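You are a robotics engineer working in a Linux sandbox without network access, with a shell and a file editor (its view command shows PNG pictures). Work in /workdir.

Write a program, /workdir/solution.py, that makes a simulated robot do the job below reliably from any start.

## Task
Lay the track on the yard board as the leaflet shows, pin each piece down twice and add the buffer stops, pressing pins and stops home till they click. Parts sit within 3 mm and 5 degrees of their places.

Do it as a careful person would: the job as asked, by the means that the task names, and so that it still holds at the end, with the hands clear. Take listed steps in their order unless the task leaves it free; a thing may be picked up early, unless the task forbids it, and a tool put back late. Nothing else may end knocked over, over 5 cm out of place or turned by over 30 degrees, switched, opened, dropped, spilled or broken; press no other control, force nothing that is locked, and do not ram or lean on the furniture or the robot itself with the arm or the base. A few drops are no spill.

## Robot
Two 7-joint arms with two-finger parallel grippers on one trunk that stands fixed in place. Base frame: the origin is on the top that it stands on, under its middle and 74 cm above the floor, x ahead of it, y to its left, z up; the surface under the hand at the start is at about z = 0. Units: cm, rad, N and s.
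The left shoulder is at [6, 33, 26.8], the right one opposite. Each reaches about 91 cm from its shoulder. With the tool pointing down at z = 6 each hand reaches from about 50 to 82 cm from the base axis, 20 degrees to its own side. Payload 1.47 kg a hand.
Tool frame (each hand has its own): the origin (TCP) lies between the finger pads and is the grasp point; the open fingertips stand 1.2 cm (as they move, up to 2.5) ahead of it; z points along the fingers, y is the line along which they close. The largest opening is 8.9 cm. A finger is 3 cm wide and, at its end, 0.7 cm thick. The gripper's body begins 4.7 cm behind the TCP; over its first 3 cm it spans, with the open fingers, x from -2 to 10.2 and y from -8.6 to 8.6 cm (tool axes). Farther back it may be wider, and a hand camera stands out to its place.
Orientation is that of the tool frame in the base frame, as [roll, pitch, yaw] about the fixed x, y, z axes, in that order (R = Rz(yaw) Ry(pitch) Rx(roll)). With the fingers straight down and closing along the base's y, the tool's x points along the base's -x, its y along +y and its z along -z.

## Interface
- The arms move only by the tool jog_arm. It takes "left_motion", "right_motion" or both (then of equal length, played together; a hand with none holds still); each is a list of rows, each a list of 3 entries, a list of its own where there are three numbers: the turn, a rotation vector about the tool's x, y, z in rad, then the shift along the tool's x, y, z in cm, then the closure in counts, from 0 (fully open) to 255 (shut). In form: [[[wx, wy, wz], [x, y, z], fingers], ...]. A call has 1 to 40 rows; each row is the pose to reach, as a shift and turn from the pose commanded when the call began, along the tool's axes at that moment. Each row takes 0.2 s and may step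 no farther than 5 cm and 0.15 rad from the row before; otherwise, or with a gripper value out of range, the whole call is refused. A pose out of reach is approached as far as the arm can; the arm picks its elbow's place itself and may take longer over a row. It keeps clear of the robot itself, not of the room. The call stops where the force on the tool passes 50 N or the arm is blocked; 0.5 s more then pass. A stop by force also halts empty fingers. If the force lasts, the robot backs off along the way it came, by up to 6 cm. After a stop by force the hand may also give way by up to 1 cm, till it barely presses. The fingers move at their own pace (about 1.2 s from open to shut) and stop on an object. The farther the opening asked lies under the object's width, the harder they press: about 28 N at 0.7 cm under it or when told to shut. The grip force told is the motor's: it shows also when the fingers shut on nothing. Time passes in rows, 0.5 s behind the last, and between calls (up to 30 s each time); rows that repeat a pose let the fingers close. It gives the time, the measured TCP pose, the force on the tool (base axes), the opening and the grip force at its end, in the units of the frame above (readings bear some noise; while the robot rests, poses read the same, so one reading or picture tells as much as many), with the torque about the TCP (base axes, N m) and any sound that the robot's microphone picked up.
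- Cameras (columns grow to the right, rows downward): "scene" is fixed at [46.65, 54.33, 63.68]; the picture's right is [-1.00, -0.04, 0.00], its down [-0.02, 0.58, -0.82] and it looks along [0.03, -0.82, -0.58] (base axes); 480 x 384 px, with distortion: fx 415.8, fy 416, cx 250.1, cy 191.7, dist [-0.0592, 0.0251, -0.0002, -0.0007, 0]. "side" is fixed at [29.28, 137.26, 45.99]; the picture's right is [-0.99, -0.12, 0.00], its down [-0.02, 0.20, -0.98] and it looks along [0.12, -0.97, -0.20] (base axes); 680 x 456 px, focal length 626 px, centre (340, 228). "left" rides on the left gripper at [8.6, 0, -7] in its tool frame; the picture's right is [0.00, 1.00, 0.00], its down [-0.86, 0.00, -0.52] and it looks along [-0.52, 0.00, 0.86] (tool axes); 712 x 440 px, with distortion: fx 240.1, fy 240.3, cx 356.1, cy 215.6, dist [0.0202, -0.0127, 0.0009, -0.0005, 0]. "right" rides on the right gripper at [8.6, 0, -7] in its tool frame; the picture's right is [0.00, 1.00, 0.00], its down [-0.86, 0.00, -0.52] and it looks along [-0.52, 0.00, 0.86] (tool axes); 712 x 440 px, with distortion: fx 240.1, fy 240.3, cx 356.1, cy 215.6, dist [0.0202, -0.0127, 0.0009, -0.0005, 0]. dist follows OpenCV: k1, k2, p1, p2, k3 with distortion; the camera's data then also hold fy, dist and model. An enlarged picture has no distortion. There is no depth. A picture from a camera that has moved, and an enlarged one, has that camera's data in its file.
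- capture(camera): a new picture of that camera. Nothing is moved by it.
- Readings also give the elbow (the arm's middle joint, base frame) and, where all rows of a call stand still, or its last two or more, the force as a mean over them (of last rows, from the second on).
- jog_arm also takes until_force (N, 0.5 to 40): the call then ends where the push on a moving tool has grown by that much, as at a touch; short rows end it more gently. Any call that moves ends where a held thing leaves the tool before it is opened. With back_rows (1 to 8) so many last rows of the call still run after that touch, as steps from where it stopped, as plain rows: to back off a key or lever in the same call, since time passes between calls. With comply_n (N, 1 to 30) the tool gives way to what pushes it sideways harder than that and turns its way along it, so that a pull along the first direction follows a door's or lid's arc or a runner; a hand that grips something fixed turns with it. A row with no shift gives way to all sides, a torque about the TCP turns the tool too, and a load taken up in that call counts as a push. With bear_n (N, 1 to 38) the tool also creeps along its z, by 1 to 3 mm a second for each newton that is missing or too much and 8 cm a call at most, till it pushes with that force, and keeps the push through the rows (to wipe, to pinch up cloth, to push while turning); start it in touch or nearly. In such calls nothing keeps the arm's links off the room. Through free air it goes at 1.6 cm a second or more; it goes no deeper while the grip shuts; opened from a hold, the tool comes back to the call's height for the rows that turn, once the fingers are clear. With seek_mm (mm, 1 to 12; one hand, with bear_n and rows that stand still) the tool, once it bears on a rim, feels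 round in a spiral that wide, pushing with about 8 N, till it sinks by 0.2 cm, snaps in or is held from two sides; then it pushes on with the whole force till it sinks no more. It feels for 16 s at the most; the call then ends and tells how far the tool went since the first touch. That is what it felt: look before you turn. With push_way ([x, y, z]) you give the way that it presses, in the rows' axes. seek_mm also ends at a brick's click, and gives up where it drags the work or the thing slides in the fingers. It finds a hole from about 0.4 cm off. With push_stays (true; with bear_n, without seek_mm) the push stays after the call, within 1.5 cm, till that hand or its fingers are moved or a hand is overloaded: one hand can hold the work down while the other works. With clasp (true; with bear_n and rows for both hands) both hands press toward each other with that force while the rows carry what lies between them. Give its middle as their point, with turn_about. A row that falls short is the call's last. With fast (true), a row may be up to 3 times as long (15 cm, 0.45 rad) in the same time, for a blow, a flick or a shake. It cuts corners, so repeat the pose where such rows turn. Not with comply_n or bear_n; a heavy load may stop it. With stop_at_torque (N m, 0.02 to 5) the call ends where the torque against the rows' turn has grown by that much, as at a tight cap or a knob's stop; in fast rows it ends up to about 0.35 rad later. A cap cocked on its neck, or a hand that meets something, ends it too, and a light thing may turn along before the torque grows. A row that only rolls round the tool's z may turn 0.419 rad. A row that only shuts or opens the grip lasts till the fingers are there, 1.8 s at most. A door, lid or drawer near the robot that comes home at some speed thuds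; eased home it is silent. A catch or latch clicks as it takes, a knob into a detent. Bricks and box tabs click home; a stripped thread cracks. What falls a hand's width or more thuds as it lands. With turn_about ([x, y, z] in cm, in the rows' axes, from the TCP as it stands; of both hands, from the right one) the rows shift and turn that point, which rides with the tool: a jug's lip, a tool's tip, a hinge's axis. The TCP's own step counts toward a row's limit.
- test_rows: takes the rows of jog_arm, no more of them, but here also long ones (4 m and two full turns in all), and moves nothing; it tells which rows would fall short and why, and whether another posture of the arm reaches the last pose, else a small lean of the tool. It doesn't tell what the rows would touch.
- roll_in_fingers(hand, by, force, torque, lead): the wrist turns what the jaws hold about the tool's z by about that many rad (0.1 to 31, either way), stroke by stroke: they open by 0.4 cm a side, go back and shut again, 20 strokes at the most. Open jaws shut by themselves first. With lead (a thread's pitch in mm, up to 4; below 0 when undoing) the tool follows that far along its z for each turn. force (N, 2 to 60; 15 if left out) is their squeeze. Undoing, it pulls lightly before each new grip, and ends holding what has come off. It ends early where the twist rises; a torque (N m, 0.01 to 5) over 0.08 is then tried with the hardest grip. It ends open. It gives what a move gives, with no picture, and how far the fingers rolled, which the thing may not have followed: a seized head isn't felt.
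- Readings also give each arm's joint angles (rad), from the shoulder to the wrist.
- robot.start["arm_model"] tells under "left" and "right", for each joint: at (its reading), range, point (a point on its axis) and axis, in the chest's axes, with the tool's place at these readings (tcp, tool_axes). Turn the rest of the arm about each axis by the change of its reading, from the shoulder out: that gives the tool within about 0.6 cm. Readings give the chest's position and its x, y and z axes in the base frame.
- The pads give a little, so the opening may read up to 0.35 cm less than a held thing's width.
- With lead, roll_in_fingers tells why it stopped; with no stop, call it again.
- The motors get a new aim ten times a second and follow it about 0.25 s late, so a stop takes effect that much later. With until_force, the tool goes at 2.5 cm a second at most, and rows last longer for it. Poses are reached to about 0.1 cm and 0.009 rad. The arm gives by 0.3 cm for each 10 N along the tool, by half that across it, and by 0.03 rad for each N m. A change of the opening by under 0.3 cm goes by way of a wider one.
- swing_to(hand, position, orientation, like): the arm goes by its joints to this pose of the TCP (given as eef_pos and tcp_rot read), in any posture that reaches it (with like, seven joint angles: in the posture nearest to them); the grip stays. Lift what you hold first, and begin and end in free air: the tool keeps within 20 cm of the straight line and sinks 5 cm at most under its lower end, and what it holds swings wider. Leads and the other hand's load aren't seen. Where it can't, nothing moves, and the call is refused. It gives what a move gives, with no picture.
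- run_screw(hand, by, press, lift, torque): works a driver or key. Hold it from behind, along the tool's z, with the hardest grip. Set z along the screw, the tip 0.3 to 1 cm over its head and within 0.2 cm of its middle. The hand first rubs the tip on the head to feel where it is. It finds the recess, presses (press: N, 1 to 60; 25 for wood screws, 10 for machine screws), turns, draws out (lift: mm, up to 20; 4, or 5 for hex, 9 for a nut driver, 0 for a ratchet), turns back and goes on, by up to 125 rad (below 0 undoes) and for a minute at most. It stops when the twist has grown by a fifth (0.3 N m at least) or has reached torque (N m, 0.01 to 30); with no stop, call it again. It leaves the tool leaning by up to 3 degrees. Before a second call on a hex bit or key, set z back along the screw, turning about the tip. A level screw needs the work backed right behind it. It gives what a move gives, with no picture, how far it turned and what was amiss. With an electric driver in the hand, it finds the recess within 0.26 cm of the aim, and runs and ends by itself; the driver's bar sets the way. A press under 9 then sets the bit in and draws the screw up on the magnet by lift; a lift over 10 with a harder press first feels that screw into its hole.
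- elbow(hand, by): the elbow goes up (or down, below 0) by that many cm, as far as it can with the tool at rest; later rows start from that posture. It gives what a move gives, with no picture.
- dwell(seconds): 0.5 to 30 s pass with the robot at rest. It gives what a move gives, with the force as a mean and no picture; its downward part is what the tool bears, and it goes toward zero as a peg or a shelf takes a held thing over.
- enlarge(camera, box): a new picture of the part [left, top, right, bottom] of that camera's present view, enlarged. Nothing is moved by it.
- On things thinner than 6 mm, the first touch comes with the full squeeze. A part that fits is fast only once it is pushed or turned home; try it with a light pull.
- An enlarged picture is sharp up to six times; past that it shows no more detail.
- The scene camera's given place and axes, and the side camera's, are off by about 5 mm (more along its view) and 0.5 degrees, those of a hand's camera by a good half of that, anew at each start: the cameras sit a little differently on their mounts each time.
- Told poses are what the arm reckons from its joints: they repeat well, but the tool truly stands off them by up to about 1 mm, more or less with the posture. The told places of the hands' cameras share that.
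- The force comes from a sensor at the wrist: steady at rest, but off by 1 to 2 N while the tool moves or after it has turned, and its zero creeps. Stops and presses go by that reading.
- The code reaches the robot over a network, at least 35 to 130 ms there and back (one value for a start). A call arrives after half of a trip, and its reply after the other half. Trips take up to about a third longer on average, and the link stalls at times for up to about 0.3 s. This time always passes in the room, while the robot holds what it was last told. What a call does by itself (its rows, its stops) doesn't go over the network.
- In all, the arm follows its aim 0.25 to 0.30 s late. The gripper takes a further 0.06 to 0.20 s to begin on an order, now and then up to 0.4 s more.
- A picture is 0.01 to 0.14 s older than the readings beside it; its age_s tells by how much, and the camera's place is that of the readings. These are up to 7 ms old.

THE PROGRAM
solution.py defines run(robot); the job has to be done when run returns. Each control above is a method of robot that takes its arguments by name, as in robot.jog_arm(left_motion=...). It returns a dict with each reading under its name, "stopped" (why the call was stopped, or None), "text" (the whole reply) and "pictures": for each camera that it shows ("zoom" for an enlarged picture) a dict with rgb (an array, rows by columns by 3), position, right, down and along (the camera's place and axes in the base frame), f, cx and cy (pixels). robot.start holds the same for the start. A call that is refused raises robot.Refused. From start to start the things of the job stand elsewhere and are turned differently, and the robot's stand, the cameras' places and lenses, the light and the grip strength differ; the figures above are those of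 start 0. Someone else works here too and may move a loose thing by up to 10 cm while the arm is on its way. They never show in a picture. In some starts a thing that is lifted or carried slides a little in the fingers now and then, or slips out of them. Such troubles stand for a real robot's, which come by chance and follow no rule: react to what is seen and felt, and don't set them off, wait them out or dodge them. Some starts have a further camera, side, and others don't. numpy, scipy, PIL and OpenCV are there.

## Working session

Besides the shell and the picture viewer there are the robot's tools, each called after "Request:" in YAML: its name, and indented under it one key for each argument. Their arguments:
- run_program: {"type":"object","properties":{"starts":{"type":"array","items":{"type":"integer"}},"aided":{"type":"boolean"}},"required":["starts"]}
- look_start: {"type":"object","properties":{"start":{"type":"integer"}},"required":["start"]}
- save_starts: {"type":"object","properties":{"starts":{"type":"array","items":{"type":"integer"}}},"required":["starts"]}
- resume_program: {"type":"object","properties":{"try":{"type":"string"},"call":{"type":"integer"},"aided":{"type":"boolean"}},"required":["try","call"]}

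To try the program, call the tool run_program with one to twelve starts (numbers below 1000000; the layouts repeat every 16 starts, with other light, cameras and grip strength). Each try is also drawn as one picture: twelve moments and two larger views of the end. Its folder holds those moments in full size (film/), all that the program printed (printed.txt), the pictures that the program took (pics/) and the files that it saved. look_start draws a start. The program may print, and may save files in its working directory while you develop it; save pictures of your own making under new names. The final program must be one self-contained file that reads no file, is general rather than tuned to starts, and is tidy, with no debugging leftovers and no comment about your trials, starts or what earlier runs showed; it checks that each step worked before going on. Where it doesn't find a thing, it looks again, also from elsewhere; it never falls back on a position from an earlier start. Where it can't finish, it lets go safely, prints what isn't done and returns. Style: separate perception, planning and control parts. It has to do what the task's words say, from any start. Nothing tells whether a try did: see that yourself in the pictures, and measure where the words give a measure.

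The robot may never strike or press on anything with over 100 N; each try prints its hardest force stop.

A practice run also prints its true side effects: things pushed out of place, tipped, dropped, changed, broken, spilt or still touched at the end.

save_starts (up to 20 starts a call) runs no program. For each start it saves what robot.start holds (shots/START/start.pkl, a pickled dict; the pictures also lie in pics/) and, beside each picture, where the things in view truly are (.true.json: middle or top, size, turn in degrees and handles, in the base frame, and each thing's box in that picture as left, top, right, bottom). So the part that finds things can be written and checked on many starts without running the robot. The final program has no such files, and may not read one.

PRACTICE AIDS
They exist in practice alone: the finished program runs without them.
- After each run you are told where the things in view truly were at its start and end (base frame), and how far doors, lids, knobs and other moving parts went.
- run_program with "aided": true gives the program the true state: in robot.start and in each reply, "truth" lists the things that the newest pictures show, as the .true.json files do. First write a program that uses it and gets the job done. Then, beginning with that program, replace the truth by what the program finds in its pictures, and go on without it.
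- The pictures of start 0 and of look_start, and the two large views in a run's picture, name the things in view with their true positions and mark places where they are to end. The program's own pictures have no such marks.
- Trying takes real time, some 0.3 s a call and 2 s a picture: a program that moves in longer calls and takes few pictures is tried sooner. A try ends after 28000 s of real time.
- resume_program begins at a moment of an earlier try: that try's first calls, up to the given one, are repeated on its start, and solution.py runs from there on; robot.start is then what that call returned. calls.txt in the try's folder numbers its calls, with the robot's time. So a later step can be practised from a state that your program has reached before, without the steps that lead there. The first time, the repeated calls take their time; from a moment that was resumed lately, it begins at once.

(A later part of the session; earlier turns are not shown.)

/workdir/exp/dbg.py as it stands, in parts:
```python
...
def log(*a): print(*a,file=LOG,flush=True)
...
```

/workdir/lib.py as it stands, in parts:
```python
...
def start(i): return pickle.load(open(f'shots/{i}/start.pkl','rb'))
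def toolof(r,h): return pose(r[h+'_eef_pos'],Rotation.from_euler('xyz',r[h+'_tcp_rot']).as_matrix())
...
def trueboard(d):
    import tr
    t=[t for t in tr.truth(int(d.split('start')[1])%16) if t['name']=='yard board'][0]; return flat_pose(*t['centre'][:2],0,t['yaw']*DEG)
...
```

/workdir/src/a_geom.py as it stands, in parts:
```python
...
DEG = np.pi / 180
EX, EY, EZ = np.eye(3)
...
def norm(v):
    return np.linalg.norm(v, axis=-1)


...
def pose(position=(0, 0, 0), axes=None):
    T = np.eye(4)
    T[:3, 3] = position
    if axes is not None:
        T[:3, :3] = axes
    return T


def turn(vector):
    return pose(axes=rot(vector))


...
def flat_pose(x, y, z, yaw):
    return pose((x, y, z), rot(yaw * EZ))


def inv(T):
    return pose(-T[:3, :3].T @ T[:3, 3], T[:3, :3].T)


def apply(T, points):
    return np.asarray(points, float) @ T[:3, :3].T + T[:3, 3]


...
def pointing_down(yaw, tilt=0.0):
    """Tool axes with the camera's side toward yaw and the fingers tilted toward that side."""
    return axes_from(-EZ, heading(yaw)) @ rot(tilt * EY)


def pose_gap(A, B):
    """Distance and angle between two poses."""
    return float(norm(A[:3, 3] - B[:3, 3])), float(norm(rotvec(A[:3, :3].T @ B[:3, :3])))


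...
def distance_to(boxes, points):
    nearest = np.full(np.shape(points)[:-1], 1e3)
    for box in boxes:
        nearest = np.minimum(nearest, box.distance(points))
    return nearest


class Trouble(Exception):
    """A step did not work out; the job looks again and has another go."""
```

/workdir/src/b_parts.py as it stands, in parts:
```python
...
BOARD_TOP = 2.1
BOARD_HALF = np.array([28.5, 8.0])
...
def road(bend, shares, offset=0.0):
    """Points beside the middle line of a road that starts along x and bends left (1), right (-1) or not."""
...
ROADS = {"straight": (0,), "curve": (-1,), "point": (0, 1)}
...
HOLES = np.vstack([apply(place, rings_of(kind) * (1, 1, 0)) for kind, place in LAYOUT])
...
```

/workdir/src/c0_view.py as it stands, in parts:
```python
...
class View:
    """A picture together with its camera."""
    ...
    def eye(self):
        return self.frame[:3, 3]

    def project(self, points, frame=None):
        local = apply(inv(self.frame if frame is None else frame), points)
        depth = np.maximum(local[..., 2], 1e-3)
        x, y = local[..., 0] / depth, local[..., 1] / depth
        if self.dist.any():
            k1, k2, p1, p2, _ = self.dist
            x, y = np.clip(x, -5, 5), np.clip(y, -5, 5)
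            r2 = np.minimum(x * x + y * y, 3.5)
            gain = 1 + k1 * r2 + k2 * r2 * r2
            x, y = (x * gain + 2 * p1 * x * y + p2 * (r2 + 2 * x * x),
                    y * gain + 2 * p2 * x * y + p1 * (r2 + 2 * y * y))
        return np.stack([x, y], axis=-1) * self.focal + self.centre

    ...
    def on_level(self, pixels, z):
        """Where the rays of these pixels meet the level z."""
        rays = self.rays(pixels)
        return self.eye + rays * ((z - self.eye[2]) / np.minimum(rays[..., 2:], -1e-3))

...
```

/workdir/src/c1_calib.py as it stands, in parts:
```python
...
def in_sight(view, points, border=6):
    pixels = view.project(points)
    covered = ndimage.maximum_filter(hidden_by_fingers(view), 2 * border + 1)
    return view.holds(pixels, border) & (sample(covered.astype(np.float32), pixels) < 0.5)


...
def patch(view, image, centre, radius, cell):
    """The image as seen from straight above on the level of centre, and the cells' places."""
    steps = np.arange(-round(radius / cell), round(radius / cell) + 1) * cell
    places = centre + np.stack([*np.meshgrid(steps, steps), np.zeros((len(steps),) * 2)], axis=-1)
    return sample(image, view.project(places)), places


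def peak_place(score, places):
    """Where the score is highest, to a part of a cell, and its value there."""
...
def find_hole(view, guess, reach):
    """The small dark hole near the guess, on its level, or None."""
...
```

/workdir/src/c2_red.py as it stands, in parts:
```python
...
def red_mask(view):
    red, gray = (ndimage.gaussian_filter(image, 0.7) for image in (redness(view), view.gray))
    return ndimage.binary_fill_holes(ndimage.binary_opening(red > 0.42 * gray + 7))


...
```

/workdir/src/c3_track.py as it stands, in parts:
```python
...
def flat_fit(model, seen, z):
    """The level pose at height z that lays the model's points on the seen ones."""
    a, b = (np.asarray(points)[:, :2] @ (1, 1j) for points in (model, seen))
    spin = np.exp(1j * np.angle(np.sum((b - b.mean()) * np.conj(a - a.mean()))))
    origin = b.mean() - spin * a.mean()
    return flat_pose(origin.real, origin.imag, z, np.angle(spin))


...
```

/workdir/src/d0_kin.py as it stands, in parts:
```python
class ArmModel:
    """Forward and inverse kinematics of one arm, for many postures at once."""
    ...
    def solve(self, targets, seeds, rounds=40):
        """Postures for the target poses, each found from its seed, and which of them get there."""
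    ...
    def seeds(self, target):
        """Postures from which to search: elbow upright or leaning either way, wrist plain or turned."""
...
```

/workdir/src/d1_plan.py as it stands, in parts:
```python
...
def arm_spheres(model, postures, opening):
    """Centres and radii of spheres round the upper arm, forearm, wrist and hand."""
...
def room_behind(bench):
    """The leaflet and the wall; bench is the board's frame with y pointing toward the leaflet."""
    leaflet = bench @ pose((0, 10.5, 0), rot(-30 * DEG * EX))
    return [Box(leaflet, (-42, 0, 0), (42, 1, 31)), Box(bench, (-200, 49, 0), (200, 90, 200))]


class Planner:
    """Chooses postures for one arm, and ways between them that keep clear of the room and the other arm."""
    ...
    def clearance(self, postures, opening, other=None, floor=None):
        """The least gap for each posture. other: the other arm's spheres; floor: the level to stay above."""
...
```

Request:
resume_program:
  try: "015_start12"
  call: 265
  aided: true

```text
start 12: the program ran to its end; ended at 357 s after 63 calls; force stops 0; side effects: none; picture: runs/019_start12/film.png
truly, at the start (base frame, cm): yard board middle [47.4, -41.7, 1.6], turned 135.0 degrees; ballasted track point middle [51.8, -20.9, 1.8], turned 135.0 degrees; ballasted straight track middle [85.4, -48.5, 1.8], turned 131.0 degrees; ballasted straight track middle [72.7, -33.8, 1.8], turned 131.0 degrees; ballasted curved track middle [67.4, -38.4, 1.8], turned 131.0 degrees; ballasted straight track middle [80.2, -53.1, 1.8], turned 131.0 degrees; push pin middle [47.6, -2.1, 0.6], turned 67.0 degrees; push pin middle [45.7, 0.1, 0.6], turned -64.0 degrees; push pin middle [49.5, -28.1, 1.2], turned 53.0 degrees; push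 pin middle [30.2, -4.3, 2.5], turned 18.0 degrees; push pin middle [21.1, -4.6, 0.6], turned -48.0 degrees; push pin middle [24.7, 6.1, 0.6], turned -10.0 degrees; push pin middle [48.3, -24.7, 1.2], turned -31.0 degrees; push pin middle [36.6, -13.9, 2.5], turned -117.0 degrees; push pin middle [39.1, -0.5, 1.5], turned 135.0 degrees; push pin middle [39.9, -3.4, 1.2], turned -11.0 degrees
truly, at the end (base frame, cm): yard board middle [47.4, -41.7, 1.6], turned 135.0 degrees; ballasted track point middle [61.1, -52.9, 2.6], turned 135.0 degrees; ballasted straight track middle [85.4, -48.5, 1.8], turned 131.0 degrees; ballasted straight track middle [72.7, -33.8, 1.8], turned 131.0 degrees; ballasted curved track middle [67.4, -38.4, 1.8], turned 131.0 degrees; ballasted straight track middle [80.2, -53.1, 1.8], turned 131.0 degrees; push pin middle [47.6, -2.1, 0.6], turned 67.0 degrees; push pin middle [45.7, 0.1, 0.6], turned -64.0 degrees; push pin middle [49.5, -28.1, 1.2], turned 53.0 degrees; push pin middle [30.2, -4.3, 2.5], turned 18.0 degrees; push pin middle [21.1, -4.6, 0.6], turned -48.0 degrees; push pin middle [66.6, -56.1, 3.1], turned 59.0 degrees; push pin middle [48.3, -24.7, 1.2], turned -31.0 degrees; push pin middle [36.6, -13.9, 2.5], turned -117.0 degrees; push pin middle [39.1, -0.5, 1.5], turned 135.0 degrees; push pin middle [39.9, -3.4, 1.2], turned -11.0 degrees
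```

```bash
cd /workdir && grep -e '^T' -e "\['" -e skip runs/019_start12/log.txt | cut -c1-700; ./show 019 0 999 .7
```

```text
T (0.45, 0) [ 0.48 -0.03 -0.02] [0.64 1.34 5.5 ]
T (-0.45, 0) [-0.44 -0.12  0.  ] [-0.07  0.92  5.1 ]
T (0.3, 0) [ 0.2  -0.1  -0.17] [-2.55 -0.14  2.1 ]
T (-0.3, 0) [-0.36 -0.07 -0.02] [-0.07  0.92  5.  ]
T (0.15, 0) [ 0.13 -0.03 -0.19] [ 0.14 -0.14 -0.3 ]
T (-0.15, 0) [-0.21 -0.12  0.  ] [0.71 1.55 5.5 ]
T (0, 0.3) [-0.04  0.25  0.  ] [0.85 1.41 5.6 ]
T (0, 0.15) [ 0.    0.07 -0.06] [ 1.27 -0.43  3.  ]
# 49 jog_a r t 333.5 [26.41, -25.47, 4.99] F [-3.7, 3.5, 6.3] w 3.2 28.2   ['heard: snap']
T -0.04:0.0(0,0) 0.13:0.3(-0,-1) 0.17:4.3(4,-1) 0.48:2.1(4,-2) 0.58:6.3(5,0) 0.59:13.2(6,3) 0.59:19.8(7,6) 0.62:25.2(9,8) [ 0.09 -0.01 -0.62]
T []
T touch 0.20413601349978627
T touch -0.00586398650021458
```

View /workdir/v/a.png

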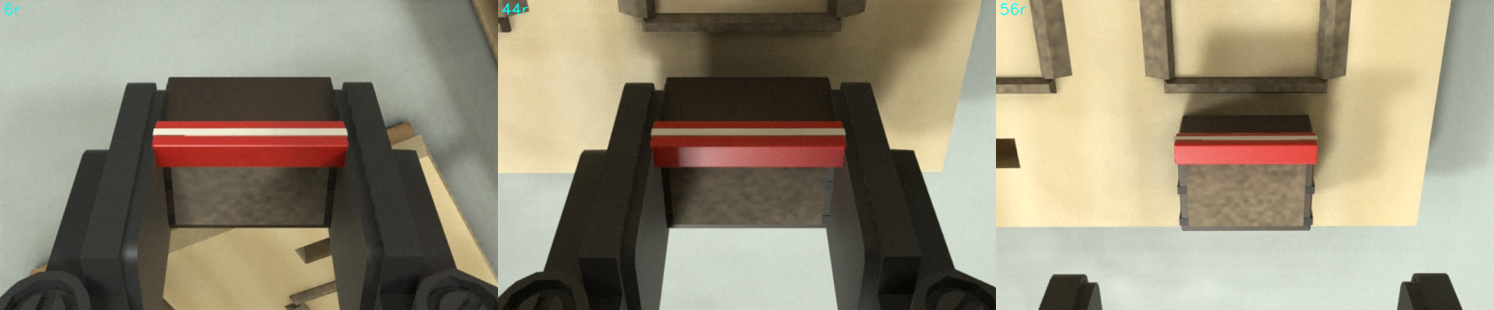

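```bash
cd /workdir && python3 - <<'E'
from lib import *
for i in (1,10,16,31,44,100,1005): print(start(i)['chest position'],end='')
m=ArmModel(start(1),'right')
B=flat_pose(36.8,-31.1,0,135*DEG); P=Planner(m); P.room+=room_behind(B); print()
for lean in np.arange(-1.6,1.7,.4):
  out=[]
  for z in (5.4,9,12):
    T=pose(apply(B,[21.6,3.33,z]),pointing_down(135*DEG)); s=m.seeds(T)[0]; s=np.array([[s[0]-lean*.7,-.8,lean,3.,lean,.9,0]]); q,ok=m.solve(T,s)
    cs,r=arm_spheres(m,q,1.2); d=distance_to(P.room,cs)-r
    out.append('%d %s gap %.1f room %.1f'%(ok[0],q[0,:4].round(2),P.clearance(q,1.2)[0],d.min()))
  print(' | '.join(out))
E
```

```text
[-0.02, 0.01, 26.8][0.01, -0.01, 26.81][0.0, -0.01, 26.79][-0.01, 0.0, 26.8][-0.0, -0.01, 26.79][-0.0, -0.01, 26.82][0.0, -0.0, 26.82]
1 [ 1.58 -1.06 -1.11  3.1 ] gap 0.7 room 1.7 | 1 [ 1.53 -1.15 -0.91  3.07] gap -0.4 room 0.6 | 1 [ 1.53 -1.21 -0.78  3.03] gap -0.8 room 0.2
1 [ 1.6  -1.09 -1.14  3.1 ] gap 0.3 room 1.3 | 1 [ 1.59 -1.22 -0.97  3.06] gap -0.6 room 0.4 | 1 [ 1.61 -1.29 -0.85  3.02] gap -1.1 room -0.1
1 [ 1.49 -0.95 -1.01  3.11] gap 1.3 room 2.3 | 1 [ 1.5  -1.13 -0.88  3.08] gap -0.6 room 0.4 | 1 [ 1.54 -1.22 -0.79  3.03] gap -0.8 room 0.2
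1 [ 1.29 -0.79 -0.73  3.15] gap 1.2 room 2.2 | 1 [ 1.31 -0.99 -0.66  3.1 ] gap -1.7 room -0.7 | 1 [ 1.35 -1.09 -0.61  3.05] gap -2.8 room -1.8
0 [ 1.06 -0.71 -0.37  3.16] gap 1.0 room 2.0 | 1 [ 1.08 -0.9  -0.35  3.13] gap -2.6 room -1.6 | 1 [ 1.11 -1.   -0.33  3.07] gap -4.3 room -3.3
0 [ 0.83 -0.69  0.03  3.16] gap 0.7 room 1.7 | 1 [ 0.84 -0.87  0.    3.14] gap -3.1 room -2.1 | 1 [ 0.86 -0.96 -0.02  3.08] gap -5.1 room -4.1
0 [ 0.59 -0.72  0.44  3.16] gap 0.5 room 1.5 | 1 [ 0.61 -0.9   0.35  3.13] gap -3.3 room -2.3 | 1 [ 0.62 -0.99  0.29  3.07] gap -5.3 room -4.3
1 [ 0.36 -0.81  0.79  3.14] gap 0.0 room 1.0 | 1 [ 0.39 -0.98  0.64  3.11] gap -3.2 room -2.2 | 1 [ 0.41 -1.06  0.53  3.06] gap -4.8 room -3.8
1 [ 0.18 -0.96  1.03  3.11] gap -0.4 room 0.6 | 1 [ 0.25 -1.07  0.81  3.09] gap -2.9 room -1.9 | 1 [ 0.28 -1.12  0.66  3.04] gap -4.2 room -3.2
```

Request:
save_starts:
  starts: [17,18,19,20,21,22,23,24,25,26,27,28,29,30,47,63,33,42,35,36]

```text
shots/17: start.pkl, pics/000_scene.true.json, pics/000_right.true.json, pics/000_left.true.json, pics/000_side.true.json
shots/18: start.pkl, pics/000_scene.true.json, pics/000_right.true.json, pics/000_left.true.json, pics/000_side.true.json
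shots/19: start.pkl, pics/000_scene.true.json, pics/000_right.true.json, pics/000_left.true.json, pics/000_side.true.json
shots/20: start.pkl, pics/000_scene.true.json, pics/000_right.true.json, pics/000_left.true.json, pics/000_side.true.json
shots/21: start.pkl, pics/000_scene.true.json, pics/000_right.true.json, pics/000_left.true.json, pics/000_side.true.json
shots/22: start.pkl, pics/000_scene.true.json, pics/000_right.true.json, pics/000_left.true.json, pics/000_side.true.json
shots/23: start.pkl, pics/000_scene.true.json, pics/000_right.true.json, pics/000_left.true.json, pics/000_side.true.json
shots/24: start.pkl, pics/000_scene.true.json, pics/000_right.true.json, pics/000_left.true.json, pics/000_side.true.json
shots/25: start.pkl, pics/000_scene.true.json, pics/000_right.true.json, pics/000_left.true.json, pics/000_side.true.json
shots/26: start.pkl, pics/000_scene.true.json, pics/000_right.true.json, pics/000_left.true.json, pics/000_side.true.json
shots/27: start.pkl, pics/000_scene.true.json, pics/000_right.true.json, pics/000_left.true.json, pics/000_side.true.json
shots/28: start.pkl, pics/000_scene.true.json, pics/000_right.true.json, pics/000_left.true.json, pics/000_side.true.json
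shots/29: start.pkl, pics/000_scene.true.json, pics/000_right.true.json, pics/000_left.true.json, pics/000_side.true.json
shots/30: start.pkl, pics/000_scene.true.json, pics/000_right.true.json, pics/000_left.true.json, pics/000_side.true.json
shots/47: start.pkl, pics/000_scene.true.json, pics/000_right.true.json, pics/000_left.true.json, pics/000_side.true.json
shots/63: start.pkl, pics/000_scene.true.json, pics/000_right.true.json, pics/000_left.true.json, pics/000_side.true.json
shots/33: start.pkl, pics/000_scene.true.json, pics/000_right.true.json, pics/000_left.true.json, pics/000_side.true.json
shots/42: start.pkl, pics/000_scene.true.json, pics/000_right.true.json, pics/000_left.true.json, pics/000_side.true.json
shots/35: start.pkl, pics/000_scene.true.json, pics/000_right.true.json, pics/000_left.true.json, pics/000_side.true.json
shots/36: start.pkl, pics/000_scene.true.json, pics/000_right.true.json, pics/000_left.true.json, pics/000_side.true.json
```

```bash
cd /workdir && cat > src/c4_board.py <<'E'
def best_match(evidence, places, marks, blanks, yaws):
    """The level pose at which the evidence is high on the marks and low on the blanks, and its score."""
    cell = norm(places[0, 1] - places[0, 0])
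    points = np.vstack([marks, blanks])
    weights = np.r_[np.full(len(marks), 1 / len(marks)), np.full(len(blanks), -1 / len(blanks))]
    reach = int(norm(points[:, :2]).max() / cell) + 3
    best = None, -np.inf
    for yaw in yaws:
        template = np.zeros((2 * reach + 1,) * 2, np.float32)
        columns, rows = np.round(apply(turn(yaw * EZ), points)[:, :2].T / cell).astype(int) + reach
        np.add.at(template, (rows, columns), weights)
        scores = cv2.filter2D(np.float32(evidence), -1, template, borderType=cv2.BORDER_CONSTANT)
        place, score = peak_place(scores, places)
        if score > best[1]:
            best = flat_pose(place[0], place[1], 0, yaw), score
    return best


def grid_points(half, step):
    x, y = np.meshgrid(*[np.linspace(-size, size, int(2 * size / step) + 1) for size in half])
    return np.column_stack([x.ravel(), y.ravel(), np.zeros(x.size)])


def board_pattern():
    """Points on the dark shoulders that line the roads, and points on the board's bare wood."""
    def lines(offset):
        return np.vstack([apply(place, road(bend, np.linspace(0, 1, 60), offset)) * (1, 1, 0)
                          for kind, place in LAYOUT for bend in ROADS[kind]])

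    def away_from(points, others, gap):
        return points[norm(points[:, None] - others).min(axis=1) > gap]

    shoulders = away_from(np.vstack([lines(2.05), lines(-2.05)]), lines(0), 2.0)
    return shoulders, away_from(grid_points(BOARD_HALF - (3.5, 1), 0.45), shoulders, 0.9)


def spot_board(view, centre, radius, cell, yaws):
    """The board's likeliest pose by the pattern of its shoulders, and a score that is near 1 for a full match."""
    gray, places = patch(view, view.gray, centre * (1, 1, 0) + (BOARD_TOP + 0.1) * EZ, radius, cell)
    shade = np.log(gray + 10)
    width = int(0.9 / cell) * 2 + 1
    lines = cv2.morphologyEx(shade, cv2.MORPH_BLACKHAT, cv2.getStructuringElement(cv2.MORPH_ELLIPSE, (width, width)))
    evidence = np.minimum(lines / 0.4, 1) * in_sight(view, places, 2)
    return best_match(ndimage.gaussian_filter(evidence, 0.6), places, *board_pattern(), yaws)


def fit_board(views, guess):
    """The board's pose by the pin holes that show in these views."""
    pairs = [(hole, find_hole(view, apply(guess, hole), 0.7))
             for view in views for hole in HOLES[in_sight(view, apply(guess, HOLES))]]
    pairs = [pair for pair in pairs if pair[1] is not None]
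    while len(pairs) >= 6:
        holes, seen = map(np.array, zip(*pairs))
        board = flat_fit(holes, seen, 0)
        errors = norm(apply(board, holes) - seen)
        if errors.max() < 0.14:
            return board
        del pairs[errors.argmax()]
    raise Trouble("the board's holes do not show")


def bench_frame(views, board):
    """The board's frame, turned if need be so that y points away from the side where the loose red parts lie."""
    lead = 0
    for view in views:
        if 10 < view.eye[2]:
            rows, columns = np.nonzero(red_mask(view))
            x, y, _ = apply(inv(board), view.on_level(np.column_stack([columns, rows]), 1.2)).T
            lead += np.sum(np.sign(y)[(np.abs(x) < 50) & (np.abs(y) > 9) & (np.abs(y) < 30)])
    return board if lead < 0 else board @ turn(np.pi * EZ)


E
python3 - <<'E'
s=open('src/c0_view.py').read()
s=s.replace("        if self.dist.any():\n            flat =","        if self.dist.any() and len(flat):\n            flat =")
open('src/c0_view.py','w').write(s)
E
cat > exp/tb.py <<'E'
from lib import *
for i in sorted(map(int,os.listdir('shots'))):
    s=start(i); B=trueboard('start%d'%i); out=[]; t=time.time(); V=[]
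    for k,p in s['pictures'].items():
        v=View(p); V.append(v)
        if k in('left','right'): v.tool=toolof(s,k); v.opening=8.9
        P,sc=spot_board(v,np.array([45.,0,0]),80,.4,np.arange(0,360,2.5)*DEG); d,a=pose_gap(P,B)
        r,c=np.nonzero(red_mask(v)); x,y,_=apply(inv(flat_pose(*B[:2,3],0,135*DEG)),v.on_level(np.column_stack([c,r]),1.2)).T; m=(abs(x)<50)&(abs(y)>9)&(abs(y)<30)
        out.append('%s %.2f %s %d/%d'%(k[:2],sc,'%.1f'%d if d<4 and a<.1 else 'X',(y[m]<0).sum(),(y[m]>0).sum()))
    print(i,' | '.join(out))
print(time.time()-t)
E
python3 - < exp/tb.py
```

```text
0 sc 0.74 0.7 361/0 | ri 0.75 0.5 544/94 | le 0.78 0.8 740/0 | si 0.69 X 136/0
1 sc 0.70 1.5 39/0 | ri 0.56 0.9 375/30 | le 0.69 1.3 474/0 | si 0.76 0.5 854/0
2 sc 0.73 1.1 57/0 | ri 0.73 0.3 253/0 | le 0.73 0.7 578/0 | si 0.68 0.8 744/0
3 sc 0.75 0.3 37/0 | ri 0.75 0.1 93/18 | le 0.65 1.5 525/0 | si 0.77 1.0 386/0
4 sc 0.64 1.0 47/0 | ri 0.75 0.6 239/38 | le 0.66 1.1 621/0 | si 0.81 0.5 434/0
5 sc 0.78 0.7 63/0 | ri 0.24 X 314/0 | le 0.76 0.8 700/0 | si 0.75 1.5 824/0
6 sc 0.68 1.5 8/0 | ri 0.71 0.4 725/73 | le 0.77 0.5 773/0 | si 0.72 0.6 785/0
7 sc 0.67 0.7 38/0 | ri 0.75 0.5 437/5 | le 0.69 0.5 668/0 | si 0.73 1.3 463/0
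8 sc 0.76 0.7 12/0 | ri 0.74 0.7 290/18 | le 0.71 1.1 613/0 | si 0.75 1.8 664/0
9 sc 0.73 1.6 94/0 | ri 0.72 0.2 292/5 | le 0.76 1.4 766/0 | si 0.68 3.0 299/0
10 sc 0.74 0.6 0/0 | ri 0.72 0.3 626/58 | le 0.49 0.2 470/0 | si 0.79 2.1 471/0
11 sc 0.75 1.3 76/0 | ri 0.76 0.4 435/17 | le 0.77 0.1 819/0 | si 0.74 1.4 416/0
12 sc 0.76 0.8 144/0 | ri 0.77 0.1 463/26 | le 0.73 0.3 733/0 | si 0.74 1.1 758/0
13 sc 0.73 0.7 54/0 | ri 0.75 0.3 187/12 | le 0.46 0.6 836/0 | si 0.71 2.2 966/0
14 sc 0.72 0.9 26/0 | ri 0.73 0.6 754/35 | le 0.67 0.4 1573/0 | si 0.75 0.3 322/0
15 sc 0.69 1.8 5/0 | ri 0.72 0.6 404/28 | le 0.72 0.4 264/0 | si 0.71 0.4 489/0
16 sc 0.67 1.0 5/0 | ri 0.76 0.1 365/0 | le 0.69 0.1 1078/0 | si 0.77 0.4 833/0
17 sc 0.73 0.8 5/0 | ri 0.70 0.4 539/0 | le 0.71 0.7 491/0 | si 0.75 0.6 894/0
18 sc 0.76 1.0 15/0 | ri 0.71 0.5 392/0 | le 0.74 1.0 518/0 | si 0.77 1.4 301/0
19 sc 0.69 1.2 463/0 | ri 0.61 0.5 340/12 | le 0.67 0.3 731/0 | si 0.77 1.5 166/0
20 sc 0.66 0.7 24/0 | ri 0.56 0.4 277/12 | le 0.78 0.2 552/0 | si 0.68 0.8 344/0
21 sc 0.69 0.8 271/0 | ri 0.24 X 345/0 | le 0.76 0.1 515/0 | si 0.78 0.4 120/0
22 sc 0.67 1.7 434/0 | ri 0.71 0.2 453/5 | le 0.75 0.8 827/0 | si 0.73 0.2 218/0
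23 sc 0.72 1.4 8/0 | ri 0.75 0.3 499/30 | le 0.78 0.5 447/0 | si 0.78 0.1 498/0
24 sc 0.71 0.7 104/0 | ri 0.55 0.2 439/13 | le 0.64 0.7 467/0 | si 0.68 1.4 593/0
25 sc 0.70 1.2 68/0 | ri 0.77 0.5 270/50 | le 0.74 0.5 484/0 | si 0.78 1.5 631/0
26 sc 0.67 1.8 61/0 | ri 0.59 0.4 740/14 | le 0.33 0.4 978/0 | si 0.70 1.1 806/0
27 sc 0.74 1.6 5/0 | ri 0.74 0.3 497/22 | le 0.77 0.8 741/0 | si 0.71 1.7 872/0
28 sc 0.69 2.2 26/0 | ri 0.75 0.6 762/99 | le 0.62 0.4 1187/0 | si 0.79 2.7 393/0
29 sc 0.75 0.6 106/0 | ri 0.61 0.6 207/11 | le 0.64 0.3 427/0 | si 0.69 1.8 165/0
30 sc 0.65 0.7 43/0 | ri 0.75 0.4 386/72 | le 0.71 0.9 907/0 | si 0.74 1.2 683/0
31 sc 0.68 2.1 25/0 | ri 0.68 0.0 84/12 | le 0.50 0.4 401/0 | si 0.68 1.3 498/0
33 sc 0.67 0.7 26/0 | ri 0.71 0.1 525/39 | le 0.38 0.2 568/0 | si 0.77 1.6 856/0
35 sc 0.68 0.3 324/0 | ri 0.75 0.1 436/46 | le 0.68 0.5 716/0 | si 0.79 1.7 259/0
36 sc 0.70 0.6 63/0 | ri 0.69 0.4 285/26 | le 0.72 0.6 623/0 | si 0.77 0.4 910/0
42 sc 0.75 0.5 73/0 | ri 0.45 0.2 450/16 | le 0.51 0.6 555/0 | si 0.77 0.6 1235/0
44 sc 0.76 1.4 76/0 | ri 0.74 0.4 566/41 | le 0.72 0.6 774/0 | si 0.75 1.2 684/0
47 sc 0.64 0.8 98/0 | ri 0.72 0.4 96/37 | le 0.48 1.5 370/0 | si 0.62 0.6 66/0
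63 sc 0.65 1.3 13/0 | ri 0.72 0.4 530/100 | le 0.76 0.4 260/0 | si 0.70 0.4 448/0
100 sc 0.74 0.3 21/0 | ri 0.58 0.3 336/5 | le 0.65 0.6 637/0 | si 0.77 3.1 981/0
1005 sc 0.73 1.2 89/0 | ri 0.76 0.3 524/33 | le 0.56 0.3 570/0 | si 0.77 0.9 983/0
5.067413568496704
```

```bash
cd /workdir && ls && wc -l src/* exp/* && cat build.sh && cat src/a_geom.py src/b_parts.py src/c0_view.py src/c1_calib.py
```

```text
build.sh
chk.py
exp
lib.py
mont.py
pics
runs
sh.py
shots
show
solution.py
src
start0
tr.py
util.py
v
  127 src/a_geom.py
   69 src/b_parts.py
   62 src/c0_view.py
  136 src/c1_calib.py
  108 src/c2_red.py
   46 src/c3_track.py
   72 src/c4_board.py
   80 src/d0_kin.py
  124 src/d1_plan.py
  147 src/e0_hand.py
   33 exp/ba.py
   36 exp/base.py
   47 exp/base2.py
   42 exp/cal.py
    0 exp/corr.pkl
   40 exp/dbg.py
   26 exp/e1.py
   14 exp/e2.py
   18 exp/e3.py
   25 exp/e4.py
   43 exp/e5.py
   30 exp/e6.py
   32 exp/e7.py
   22 exp/e8.py
   14 exp/e9.py
    3 exp/mounts.pkl
   16 exp/pf.py
   23 exp/s12.py
    1 exp/stop.npy
   11 exp/tb.py
 1447 total
cat src/*.py exp/dbg.py "$@" > solution.py; python3 - < chk.py; date
"""Lay the yard's track as the leaflet shows, pin it down and add the buffer stops.

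Units are cm, rad and N. Poses are 4 x 4 matrices, in the base frame unless a name says otherwise.
The file has five parts: geometry, perception, planning, control and the job itself.
"""
import cv2
import numpy as np
from scipy import ndimage
from scipy.optimize import least_squares
from scipy.spatial.transform import Rotation

# ======================================================================================
# Geometry
# ======================================================================================

DEG = np.pi / 180
EX, EY, EZ = np.eye(3)


def unit(v):
    v = np.asarray(v, float)
    return v / np.maximum(np.linalg.norm(v, axis=-1, keepdims=True), 1e-12)


def norm(v):
    return np.linalg.norm(v, axis=-1)


def rot(vector):
    return Rotation.from_rotvec(vector).as_matrix()


def rotvec(matrix):
    return Rotation.from_matrix(matrix).as_rotvec()


def pose(position=(0, 0, 0), axes=None):
    T = np.eye(4)
    T[:3, 3] = position
    if axes is not None:
        T[:3, :3] = axes
    return T


def turn(vector):
    return pose(axes=rot(vector))


def nudge(six):
    """The pose of a shift (first three numbers) and a rotation vector (last three)."""
    return pose(six[:3], rot(six[3:6]))


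def flat_pose(x, y, z, yaw):
    return pose((x, y, z), rot(yaw * EZ))


def inv(T):
    return pose(-T[:3, :3].T @ T[:3, 3], T[:3, :3].T)


def apply(T, points):
    return np.asarray(points, float) @ T[:3, :3].T + T[:3, 3]


def raised(T, height):
    return pose(height * EZ) @ T


def backed(T, distance):
    return T @ pose(-distance * EZ)


def heading(angle):
    return np.array([np.cos(angle), np.sin(angle), 0.0])


def bearing(v):
    return float(np.arctan2(v[1], v[0]))


def angle_between(a, b):
    return float(np.arccos(np.clip(unit(a) @ unit(b), -1, 1)))


def axes_from(z, x):
    """Axes with the given z, and x as near to the given one as can be."""
    z = unit(z)
    y = unit(np.cross(z, x))
    return np.column_stack([np.cross(y, z), y, z])


def pointing_down(yaw, tilt=0.0):
    """Tool axes with the camera's side toward yaw and the fingers tilted toward that side."""
    return axes_from(-EZ, heading(yaw)) @ rot(tilt * EY)


def pose_gap(A, B):
    """Distance and angle between two poses."""
    return float(norm(A[:3, 3] - B[:3, 3])), float(norm(rotvec(A[:3, :3].T @ B[:3, :3])))


class Box:
    """A solid block, given by its lowest and highest corner in some frame."""

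    def __init__(self, frame, low, high):
        low, high = np.array(low, float), np.array(high, float)
        self.frame = frame @ pose((low + high) / 2)
        self.half = (high - low) / 2

    def distance(self, points):
        """Distance from the surface, below zero inside."""
        out = np.abs((points - self.frame[:3, 3]) @ self.frame[:3, :3]) - self.half
        return norm(np.maximum(out, 0)) + np.minimum(out.max(axis=-1), 0)


def distance_to(boxes, points):
    nearest = np.full(np.shape(points)[:-1], 1e3)
    for box in boxes:
        nearest = np.minimum(nearest, box.distance(points))
    return nearest


class Trouble(Exception):
    """A step did not work out; the job looks again and has another go."""


# ======================================================================================
# The shapes of the gripper and of the kit
# ======================================================================================

FULL_OPENING = 8.9
TRAVEL_FLOOR = 7.0


def fingertip(opening):
    """How far the fingertips stand ahead of the TCP; the fingers swing on 5.5 cm links."""
    return float(np.sqrt(5.5 ** 2 - (opening / 2 - 0.9) ** 2) - 3.0)


# The board's frame lies on the table under its middle, x toward the buffer stops.
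BOARD_TOP = 2.1
BOARD_HALF = np.array([28.5, 8.0])
CURVE_RADIUS, CURVE_ANGLE = 43.8, 22.5 * DEG
PIECE_LENGTH = CURVE_RADIUS * np.sin(CURVE_ANGLE)
ROAD_OFFSET = CURVE_RADIUS * (1 - np.cos(CURVE_ANGLE))
TRACK_START = -26.2
TRACK_WIDTH, TRACK_HEIGHT, RING_HEIGHT = 3.3, 1.1, 0.85
RING_SHARES = np.array([2.5, 14.5]) / 17
SOCKETS = np.array([[26.2, ROAD_OFFSET, BOARD_TOP], [26.2, -ROAD_OFFSET, BOARD_TOP]])


def road(bend, shares, offset=0.0):
    """Points beside the middle line of a road that starts along x and bends left (1), right (-1) or not."""
    shares = np.asarray(shares, float)
    if not bend:
        return np.stack([PIECE_LENGTH * shares, offset + 0 * shares, 0 * shares], axis=-1)
    angle, radius = CURVE_ANGLE * shares, CURVE_RADIUS - bend * offset
    return np.stack([radius * np.sin(angle), bend * (CURVE_RADIUS - radius * np.cos(angle)), 0 * angle], axis=-1)


# A piece's frame lies on its underside where its roads start; the rings sit on the first road.
ROADS = {"straight": (0,), "curve": (-1,), "point": (0, 1)}


def rings_of(kind):
    return road(ROADS[kind][0], RING_SHARES) + RING_HEIGHT * EZ


LAYOUT = [("point", flat_pose(TRACK_START, -ROAD_OFFSET, BOARD_TOP, 0)),
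          ("straight", flat_pose(TRACK_START + PIECE_LENGTH, -ROAD_OFFSET, BOARD_TOP, 0)),
          ("straight", flat_pose(TRACK_START + 2 * PIECE_LENGTH, -ROAD_OFFSET, BOARD_TOP, 0)),
          ("curve", flat_pose(TRACK_START + PIECE_LENGTH, 0, BOARD_TOP, CURVE_ANGLE)),
          ("straight", flat_pose(TRACK_START + 2 * PIECE_LENGTH, ROAD_OFFSET, BOARD_TOP, 0))]
HOLES = np.vstack([apply(place, rings_of(kind) * (1, 1, 0)) for kind, place in LAYOUT])


# A pin's frame lies in the middle of its head, z toward the needle. Profiles are (z, radius).
HEAD_HALF, HEAD_RADIUS, NEEDLE_END = 0.85, 0.6, 2.35
HEAD_PROFILES = [[(-0.85, 0.54), (-0.81, 0.595), (-0.62, 0.595), (-0.51, 0.43)], [(-0.7, 0.43), (0.7, 0.43)],
                 [(0.49, 0.43), (0.67, 0.595), (0.82, 0.595), (0.85, 0.54)]]


def turned_solid(profile):
    angles = np.arange(28) * 2 * np.pi / 28
    return np.array([(radius * np.cos(a), radius * np.sin(a), z) for z, radius in profile for a in angles])


HEAD_SOLIDS = [turned_solid(profile) for profile in HEAD_PROFILES]
HEAD_FACE = turned_solid([(HEAD_HALF, 0.54)])


def pin_pose(centre, axis):
    return pose(centre, axes_from(axis, EZ if abs(unit(axis)[2]) < 0.9 else EX))


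# ======================================================================================
# Perception
# ======================================================================================

class View:
    """A picture together with its camera."""

    def __init__(self, picture, tool=None, mount=None, opening=None):
        self.rgb = np.asarray(picture["rgb"], np.float32)
        self.height, self.width = self.rgb.shape[:2]
        axes = np.column_stack([picture["right"], picture["down"], picture["along"]])
        self.frame = pose(picture["position"], Rotation.from_matrix(axes).as_matrix())
        if tool is not None:
            self.frame = tool @ mount
        self.focal = np.array([picture["f"], picture.get("fy", picture["f"])])
        self.centre = np.array([picture["cx"], picture["cy"]]) - 0.5
        self.dist = np.array(picture.get("dist", np.zeros(5)), float)
        self.tool, self.opening = tool, opening
        self.gray = self.rgb.mean(axis=2)

    @property
    def eye(self):
        return self.frame[:3, 3]

    def project(self, points, frame=None):
        local = apply(inv(self.frame if frame is None else frame), points)
        depth = np.maximum(local[..., 2], 1e-3)
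        x, y = local[..., 0] / depth, local[..., 1] / depth
        if self.dist.any():
            k1, k2, p1, p2, _ = self.dist
            x, y = np.clip(x, -5, 5), np.clip(y, -5, 5)
            r2 = np.minimum(x * x + y * y, 3.5)
            gain = 1 + k1 * r2 + k2 * r2 * r2
            x, y = (x * gain + 2 * p1 * x * y + p2 * (r2 + 2 * x * x),
                    y * gain + 2 * p2 * x * y + p1 * (r2 + 2 * y * y))
        return np.stack([x, y], axis=-1) * self.focal + self.centre

    def rays(self, pixels):
        flat = (np.asarray(pixels, float).reshape(-1, 1, 2) - self.centre) / self.focal
        if self.dist.any() and len(flat):
            flat = cv2.undistortPoints(flat, np.eye(3), self.dist)
        rays = unit(np.column_stack([flat[:, 0], np.ones(len(flat))])) @ self.frame[:3, :3].T
        return rays.reshape(np.shape(pixels)[:-1] + (3,))

    def on_level(self, pixels, z):
        """Where the rays of these pixels meet the level z."""
        rays = self.rays(pixels)
        return self.eye + rays * ((z - self.eye[2]) / np.minimum(rays[..., 2:], -1e-3))

    def scale(self, point):
        """Pixels per cm at that point."""
        return self.focal[0] / max((point - self.eye) @ self.frame[:3, 2], 1.0)

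    def holds(self, pixels, border=0):
        x, y = pixels[..., 0], pixels[..., 1]
        return (x >= border) & (x <= self.width - 1 - border) & (y >= border) & (y <= self.height - 1 - border)


def sample(image, pixels):
    return ndimage.map_coordinates(image, [pixels[..., 1], pixels[..., 0]], order=1, mode="nearest")


def finger_outlines(opening):
    """Corner points of the blocks that make up the fingers and the gripper's body, in the tool frame."""
    half, tip = opening / 2, fingertip(opening)
    blocks = [((-1.7, half - 0.03, tip - 3.9), (1.7, half + 0.8, tip + 0.05)),
              ((-1.1, half, tip - 4), (1.1, half + 1.45, tip - 1)),
              ((-1.6, half, -8), (1.6, half + 2.2, tip - 3.6)),
              ((-1.2, half + 1, -8), (1.2, half + 6.5, tip - 4.8))]
    corners = np.array([(i, j, k) for i in (0, 1) for j in (0, 1) for k in (0, 1)])
    outlines = [np.where(corners, high, low) * (1, side, 1) for low, high in blocks for side in (-1, 1)]
    return outlines + [np.where(corners, (3.3, 9, -4.5), (-3.3, -9, -8))]


def hidden_by_fingers(view, tool=None, opening=None):
    """The pixels that a gripper covers: the camera's own, or the one given."""
    mask = np.zeros((view.height, view.width), np.uint8)
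    if tool is None:
        tool, opening = view.tool, view.opening
    if tool is not None:
        for corners in finger_outlines(opening):
            cv2.fillConvexPoly(mask, cv2.convexHull(np.round(view.project(apply(tool, corners))).astype(np.int32)), 1)
    return mask.astype(bool)


def in_sight(view, points, border=6):
    pixels = view.project(points)
    covered = ndimage.maximum_filter(hidden_by_fingers(view), 2 * border + 1)
    return view.holds(pixels, border) & (sample(covered.astype(np.float32), pixels) < 0.5)


def rising_edges(image, pixels, normals, reach):
    """Along each normal, where the image rises most (in pixels from the given one), and by how much."""
    steps = np.arange(-reach - 3, reach + 3.01, 0.5)
    profile = sample(image, pixels[:, None] + steps[:, None] * normals[:, None])
    slope = ndimage.gaussian_filter1d(profile, 2.0, axis=1, order=1)
    best = 6 + slope[:, 6:-6].argmax(axis=1)
    before, peak, after = (slope[np.arange(len(best)), best + k] for k in (-1, 0, 1))
    bend = np.minimum(before - 2 * peak + after, -1e-9)
    return steps[best] + 0.5 * np.clip(0.5 * (before - after) / bend, -1, 1), 6 * peak


def image_normals(view, points, tangents, outward, frame=None):
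    """Pixels of points on edges, and the edges' outward normals in the picture."""
    pixels = view.project(points, frame)
    along = unit(view.project(points + 0.05 * tangents, frame) - pixels)
    normals = along[:, ::-1] * (1, -1)
    away = view.project(points + 0.05 * outward, frame) - pixels
    return pixels, normals * np.sign(np.sum(normals * away, axis=1, keepdims=True))


# Edges of a finger that show against the background: both ends, from the pad's face and the tip, and the way out.
FINGER_EDGES = np.array([[(-1.1, 0.005, 0.015), (0.9, 0.005, 0.015), (0, -1, 0)],
                         [(-1.565, 0.005, -0.6), (-1.565, 0.005, -2.8), (0, -1, 0)],
                         [(1.52, 0.71, -0.5), (1.52, 0.71, -1.4), (0, 1, 0)],
                         [(1.5, 0.3, -0.07), (1.5, 0.6, -0.07), (0, 0, 1)]])


def finger_edges(opening):
    """Points on those edges of both fingers, with tangents and ways out, in the tool frame."""
    parts = []
    for first, last, outward in FINGER_EDGES:
        points = np.linspace(first, last, 8) + (0, 0.5065 * opening, fingertip(opening) - 0.004 * opening)
        part = np.array([points, np.tile(unit(last - first), (8, 1)), np.tile(outward, (8, 1))])
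        parts += [part, part * (1, -1, 1)]
    return np.concatenate(parts, axis=1)


def match_fingers(view, mount, reach):
    """Points on the fingers' edges (tool frame), the pixels where they show and the normals there."""
    points, tangents, outward = finger_edges(view.opening)
    pixels, normals = image_normals(view, points, tangents, outward, mount)
    shade = np.sqrt(ndimage.gaussian_filter(view.gray, 0.7))
    offsets, rises = rising_edges(shade, pixels, normals, reach)
    good = view.holds(pixels, reach + 3) & (rises > 0.8)
    return points[good], (pixels + offsets[:, None] * normals)[good], normals[good]


def finger_misfit(views, matches, mount):
    """How far the fingers' edges show from where this mount puts them, in cm."""
    return np.concatenate([np.sum((view.project(points, mount) - pixels) * normals, axis=1) * 12 / view.focal[0]
                           for view, (points, pixels, normals) in zip(views, matches)])


MOUNT_SPREAD = np.array([0.3, 0.3, 0.3, 0.15 * DEG, 0.15 * DEG, 0.15 * DEG])


def mount_from_fingers(views, told):
    """The camera's true place on the hand, from pictures of the fingers; the first shows them nearly shut."""
    view = views[0]
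    pixels, normals = image_normals(view, *finger_edges(view.opening), told)
    shade = np.sqrt(ndimage.gaussian_filter(view.gray, 2))
    scale = view.focal[0] / 12
    shifts = np.stack(np.meshgrid(*[np.arange(-0.8, 0.8, 0.02) * scale] * 2), axis=-1).reshape(-1, 1, 2)
    contrast = sample(shade, pixels + 4 * normals + shifts) - 1.5 * sample(shade, pixels - 4 * normals + shifts)
    change = np.zeros(6)
    change[:2] = -shifts[contrast.mean(axis=1).argmax(), 0] / scale
    for reach in (14, 6, 3):
        matches = [match_fingers(view, told @ nudge(change), reach) for view in views]
        change = least_squares(lambda x: np.r_[finger_misfit(views, matches, told @ nudge(x)) / 0.02, x / MOUNT_SPREAD],
                               change, loss="cauchy" if reach < 14 else "soft_l1", f_scale=1.5).x
    misfit = np.abs(finger_misfit(views, matches, told @ nudge(change)))
    if np.sum(misfit < 0.025) < 42 * len(views):
        raise Trouble("the fingers do not show clearly")
    return told @ nudge(change)


def patch(view, image, centre, radius, cell):
    """The image as seen from straight above on the level of centre, and the cells' places."""
    steps = np.arange(-round(radius / cell), round(radius / cell) + 1) * cell
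    places = centre + np.stack([*np.meshgrid(steps, steps), np.zeros((len(steps),) * 2)], axis=-1)
    return sample(image, view.project(places)), places


def peak_place(score, places):
    """Where the score is highest, to a part of a cell, and its value there."""
    i, j = np.unravel_index(score[1:-1, 1:-1].argmax(), score[1:-1, 1:-1].shape)
    around = score[i:i + 3, j:j + 3]
    place = places[i + 1, j + 1].copy()
    for line, step in ((around[:, 1], places[1, 0] - places[0, 0]), (around[1], places[0, 1] - places[0, 0])):
        place += step * np.clip(0.5 * (line[0] - line[2]) / min(line[0] - 2 * line[1] + line[2], -1e-9), -1, 1)
    return place, float(around[1, 1])


def find_hole(view, guess, reach):
    """The small dark hole near the guess, on its level, or None."""
    cell = 0.03
    gray, places = patch(view, view.gray, guess, reach + 0.4, cell)
    gray = ndimage.gaussian_filter(gray, 0.06 / cell)
    rim = np.abs(np.hypot(*np.mgrid[-11:12, -11:12]) - 10.5) < 0.6
    darkness = 1 - gray / np.maximum(ndimage.minimum_filter(gray, footprint=rim), 1)
    darkness[norm(places - guess) > reach] = -1
    place, depth = peak_place(darkness, places)
    if depth < 0.15:
        return None
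    return peak_place(np.where(norm(places - place) < 0.15, -gray, -255), places)[0]
```

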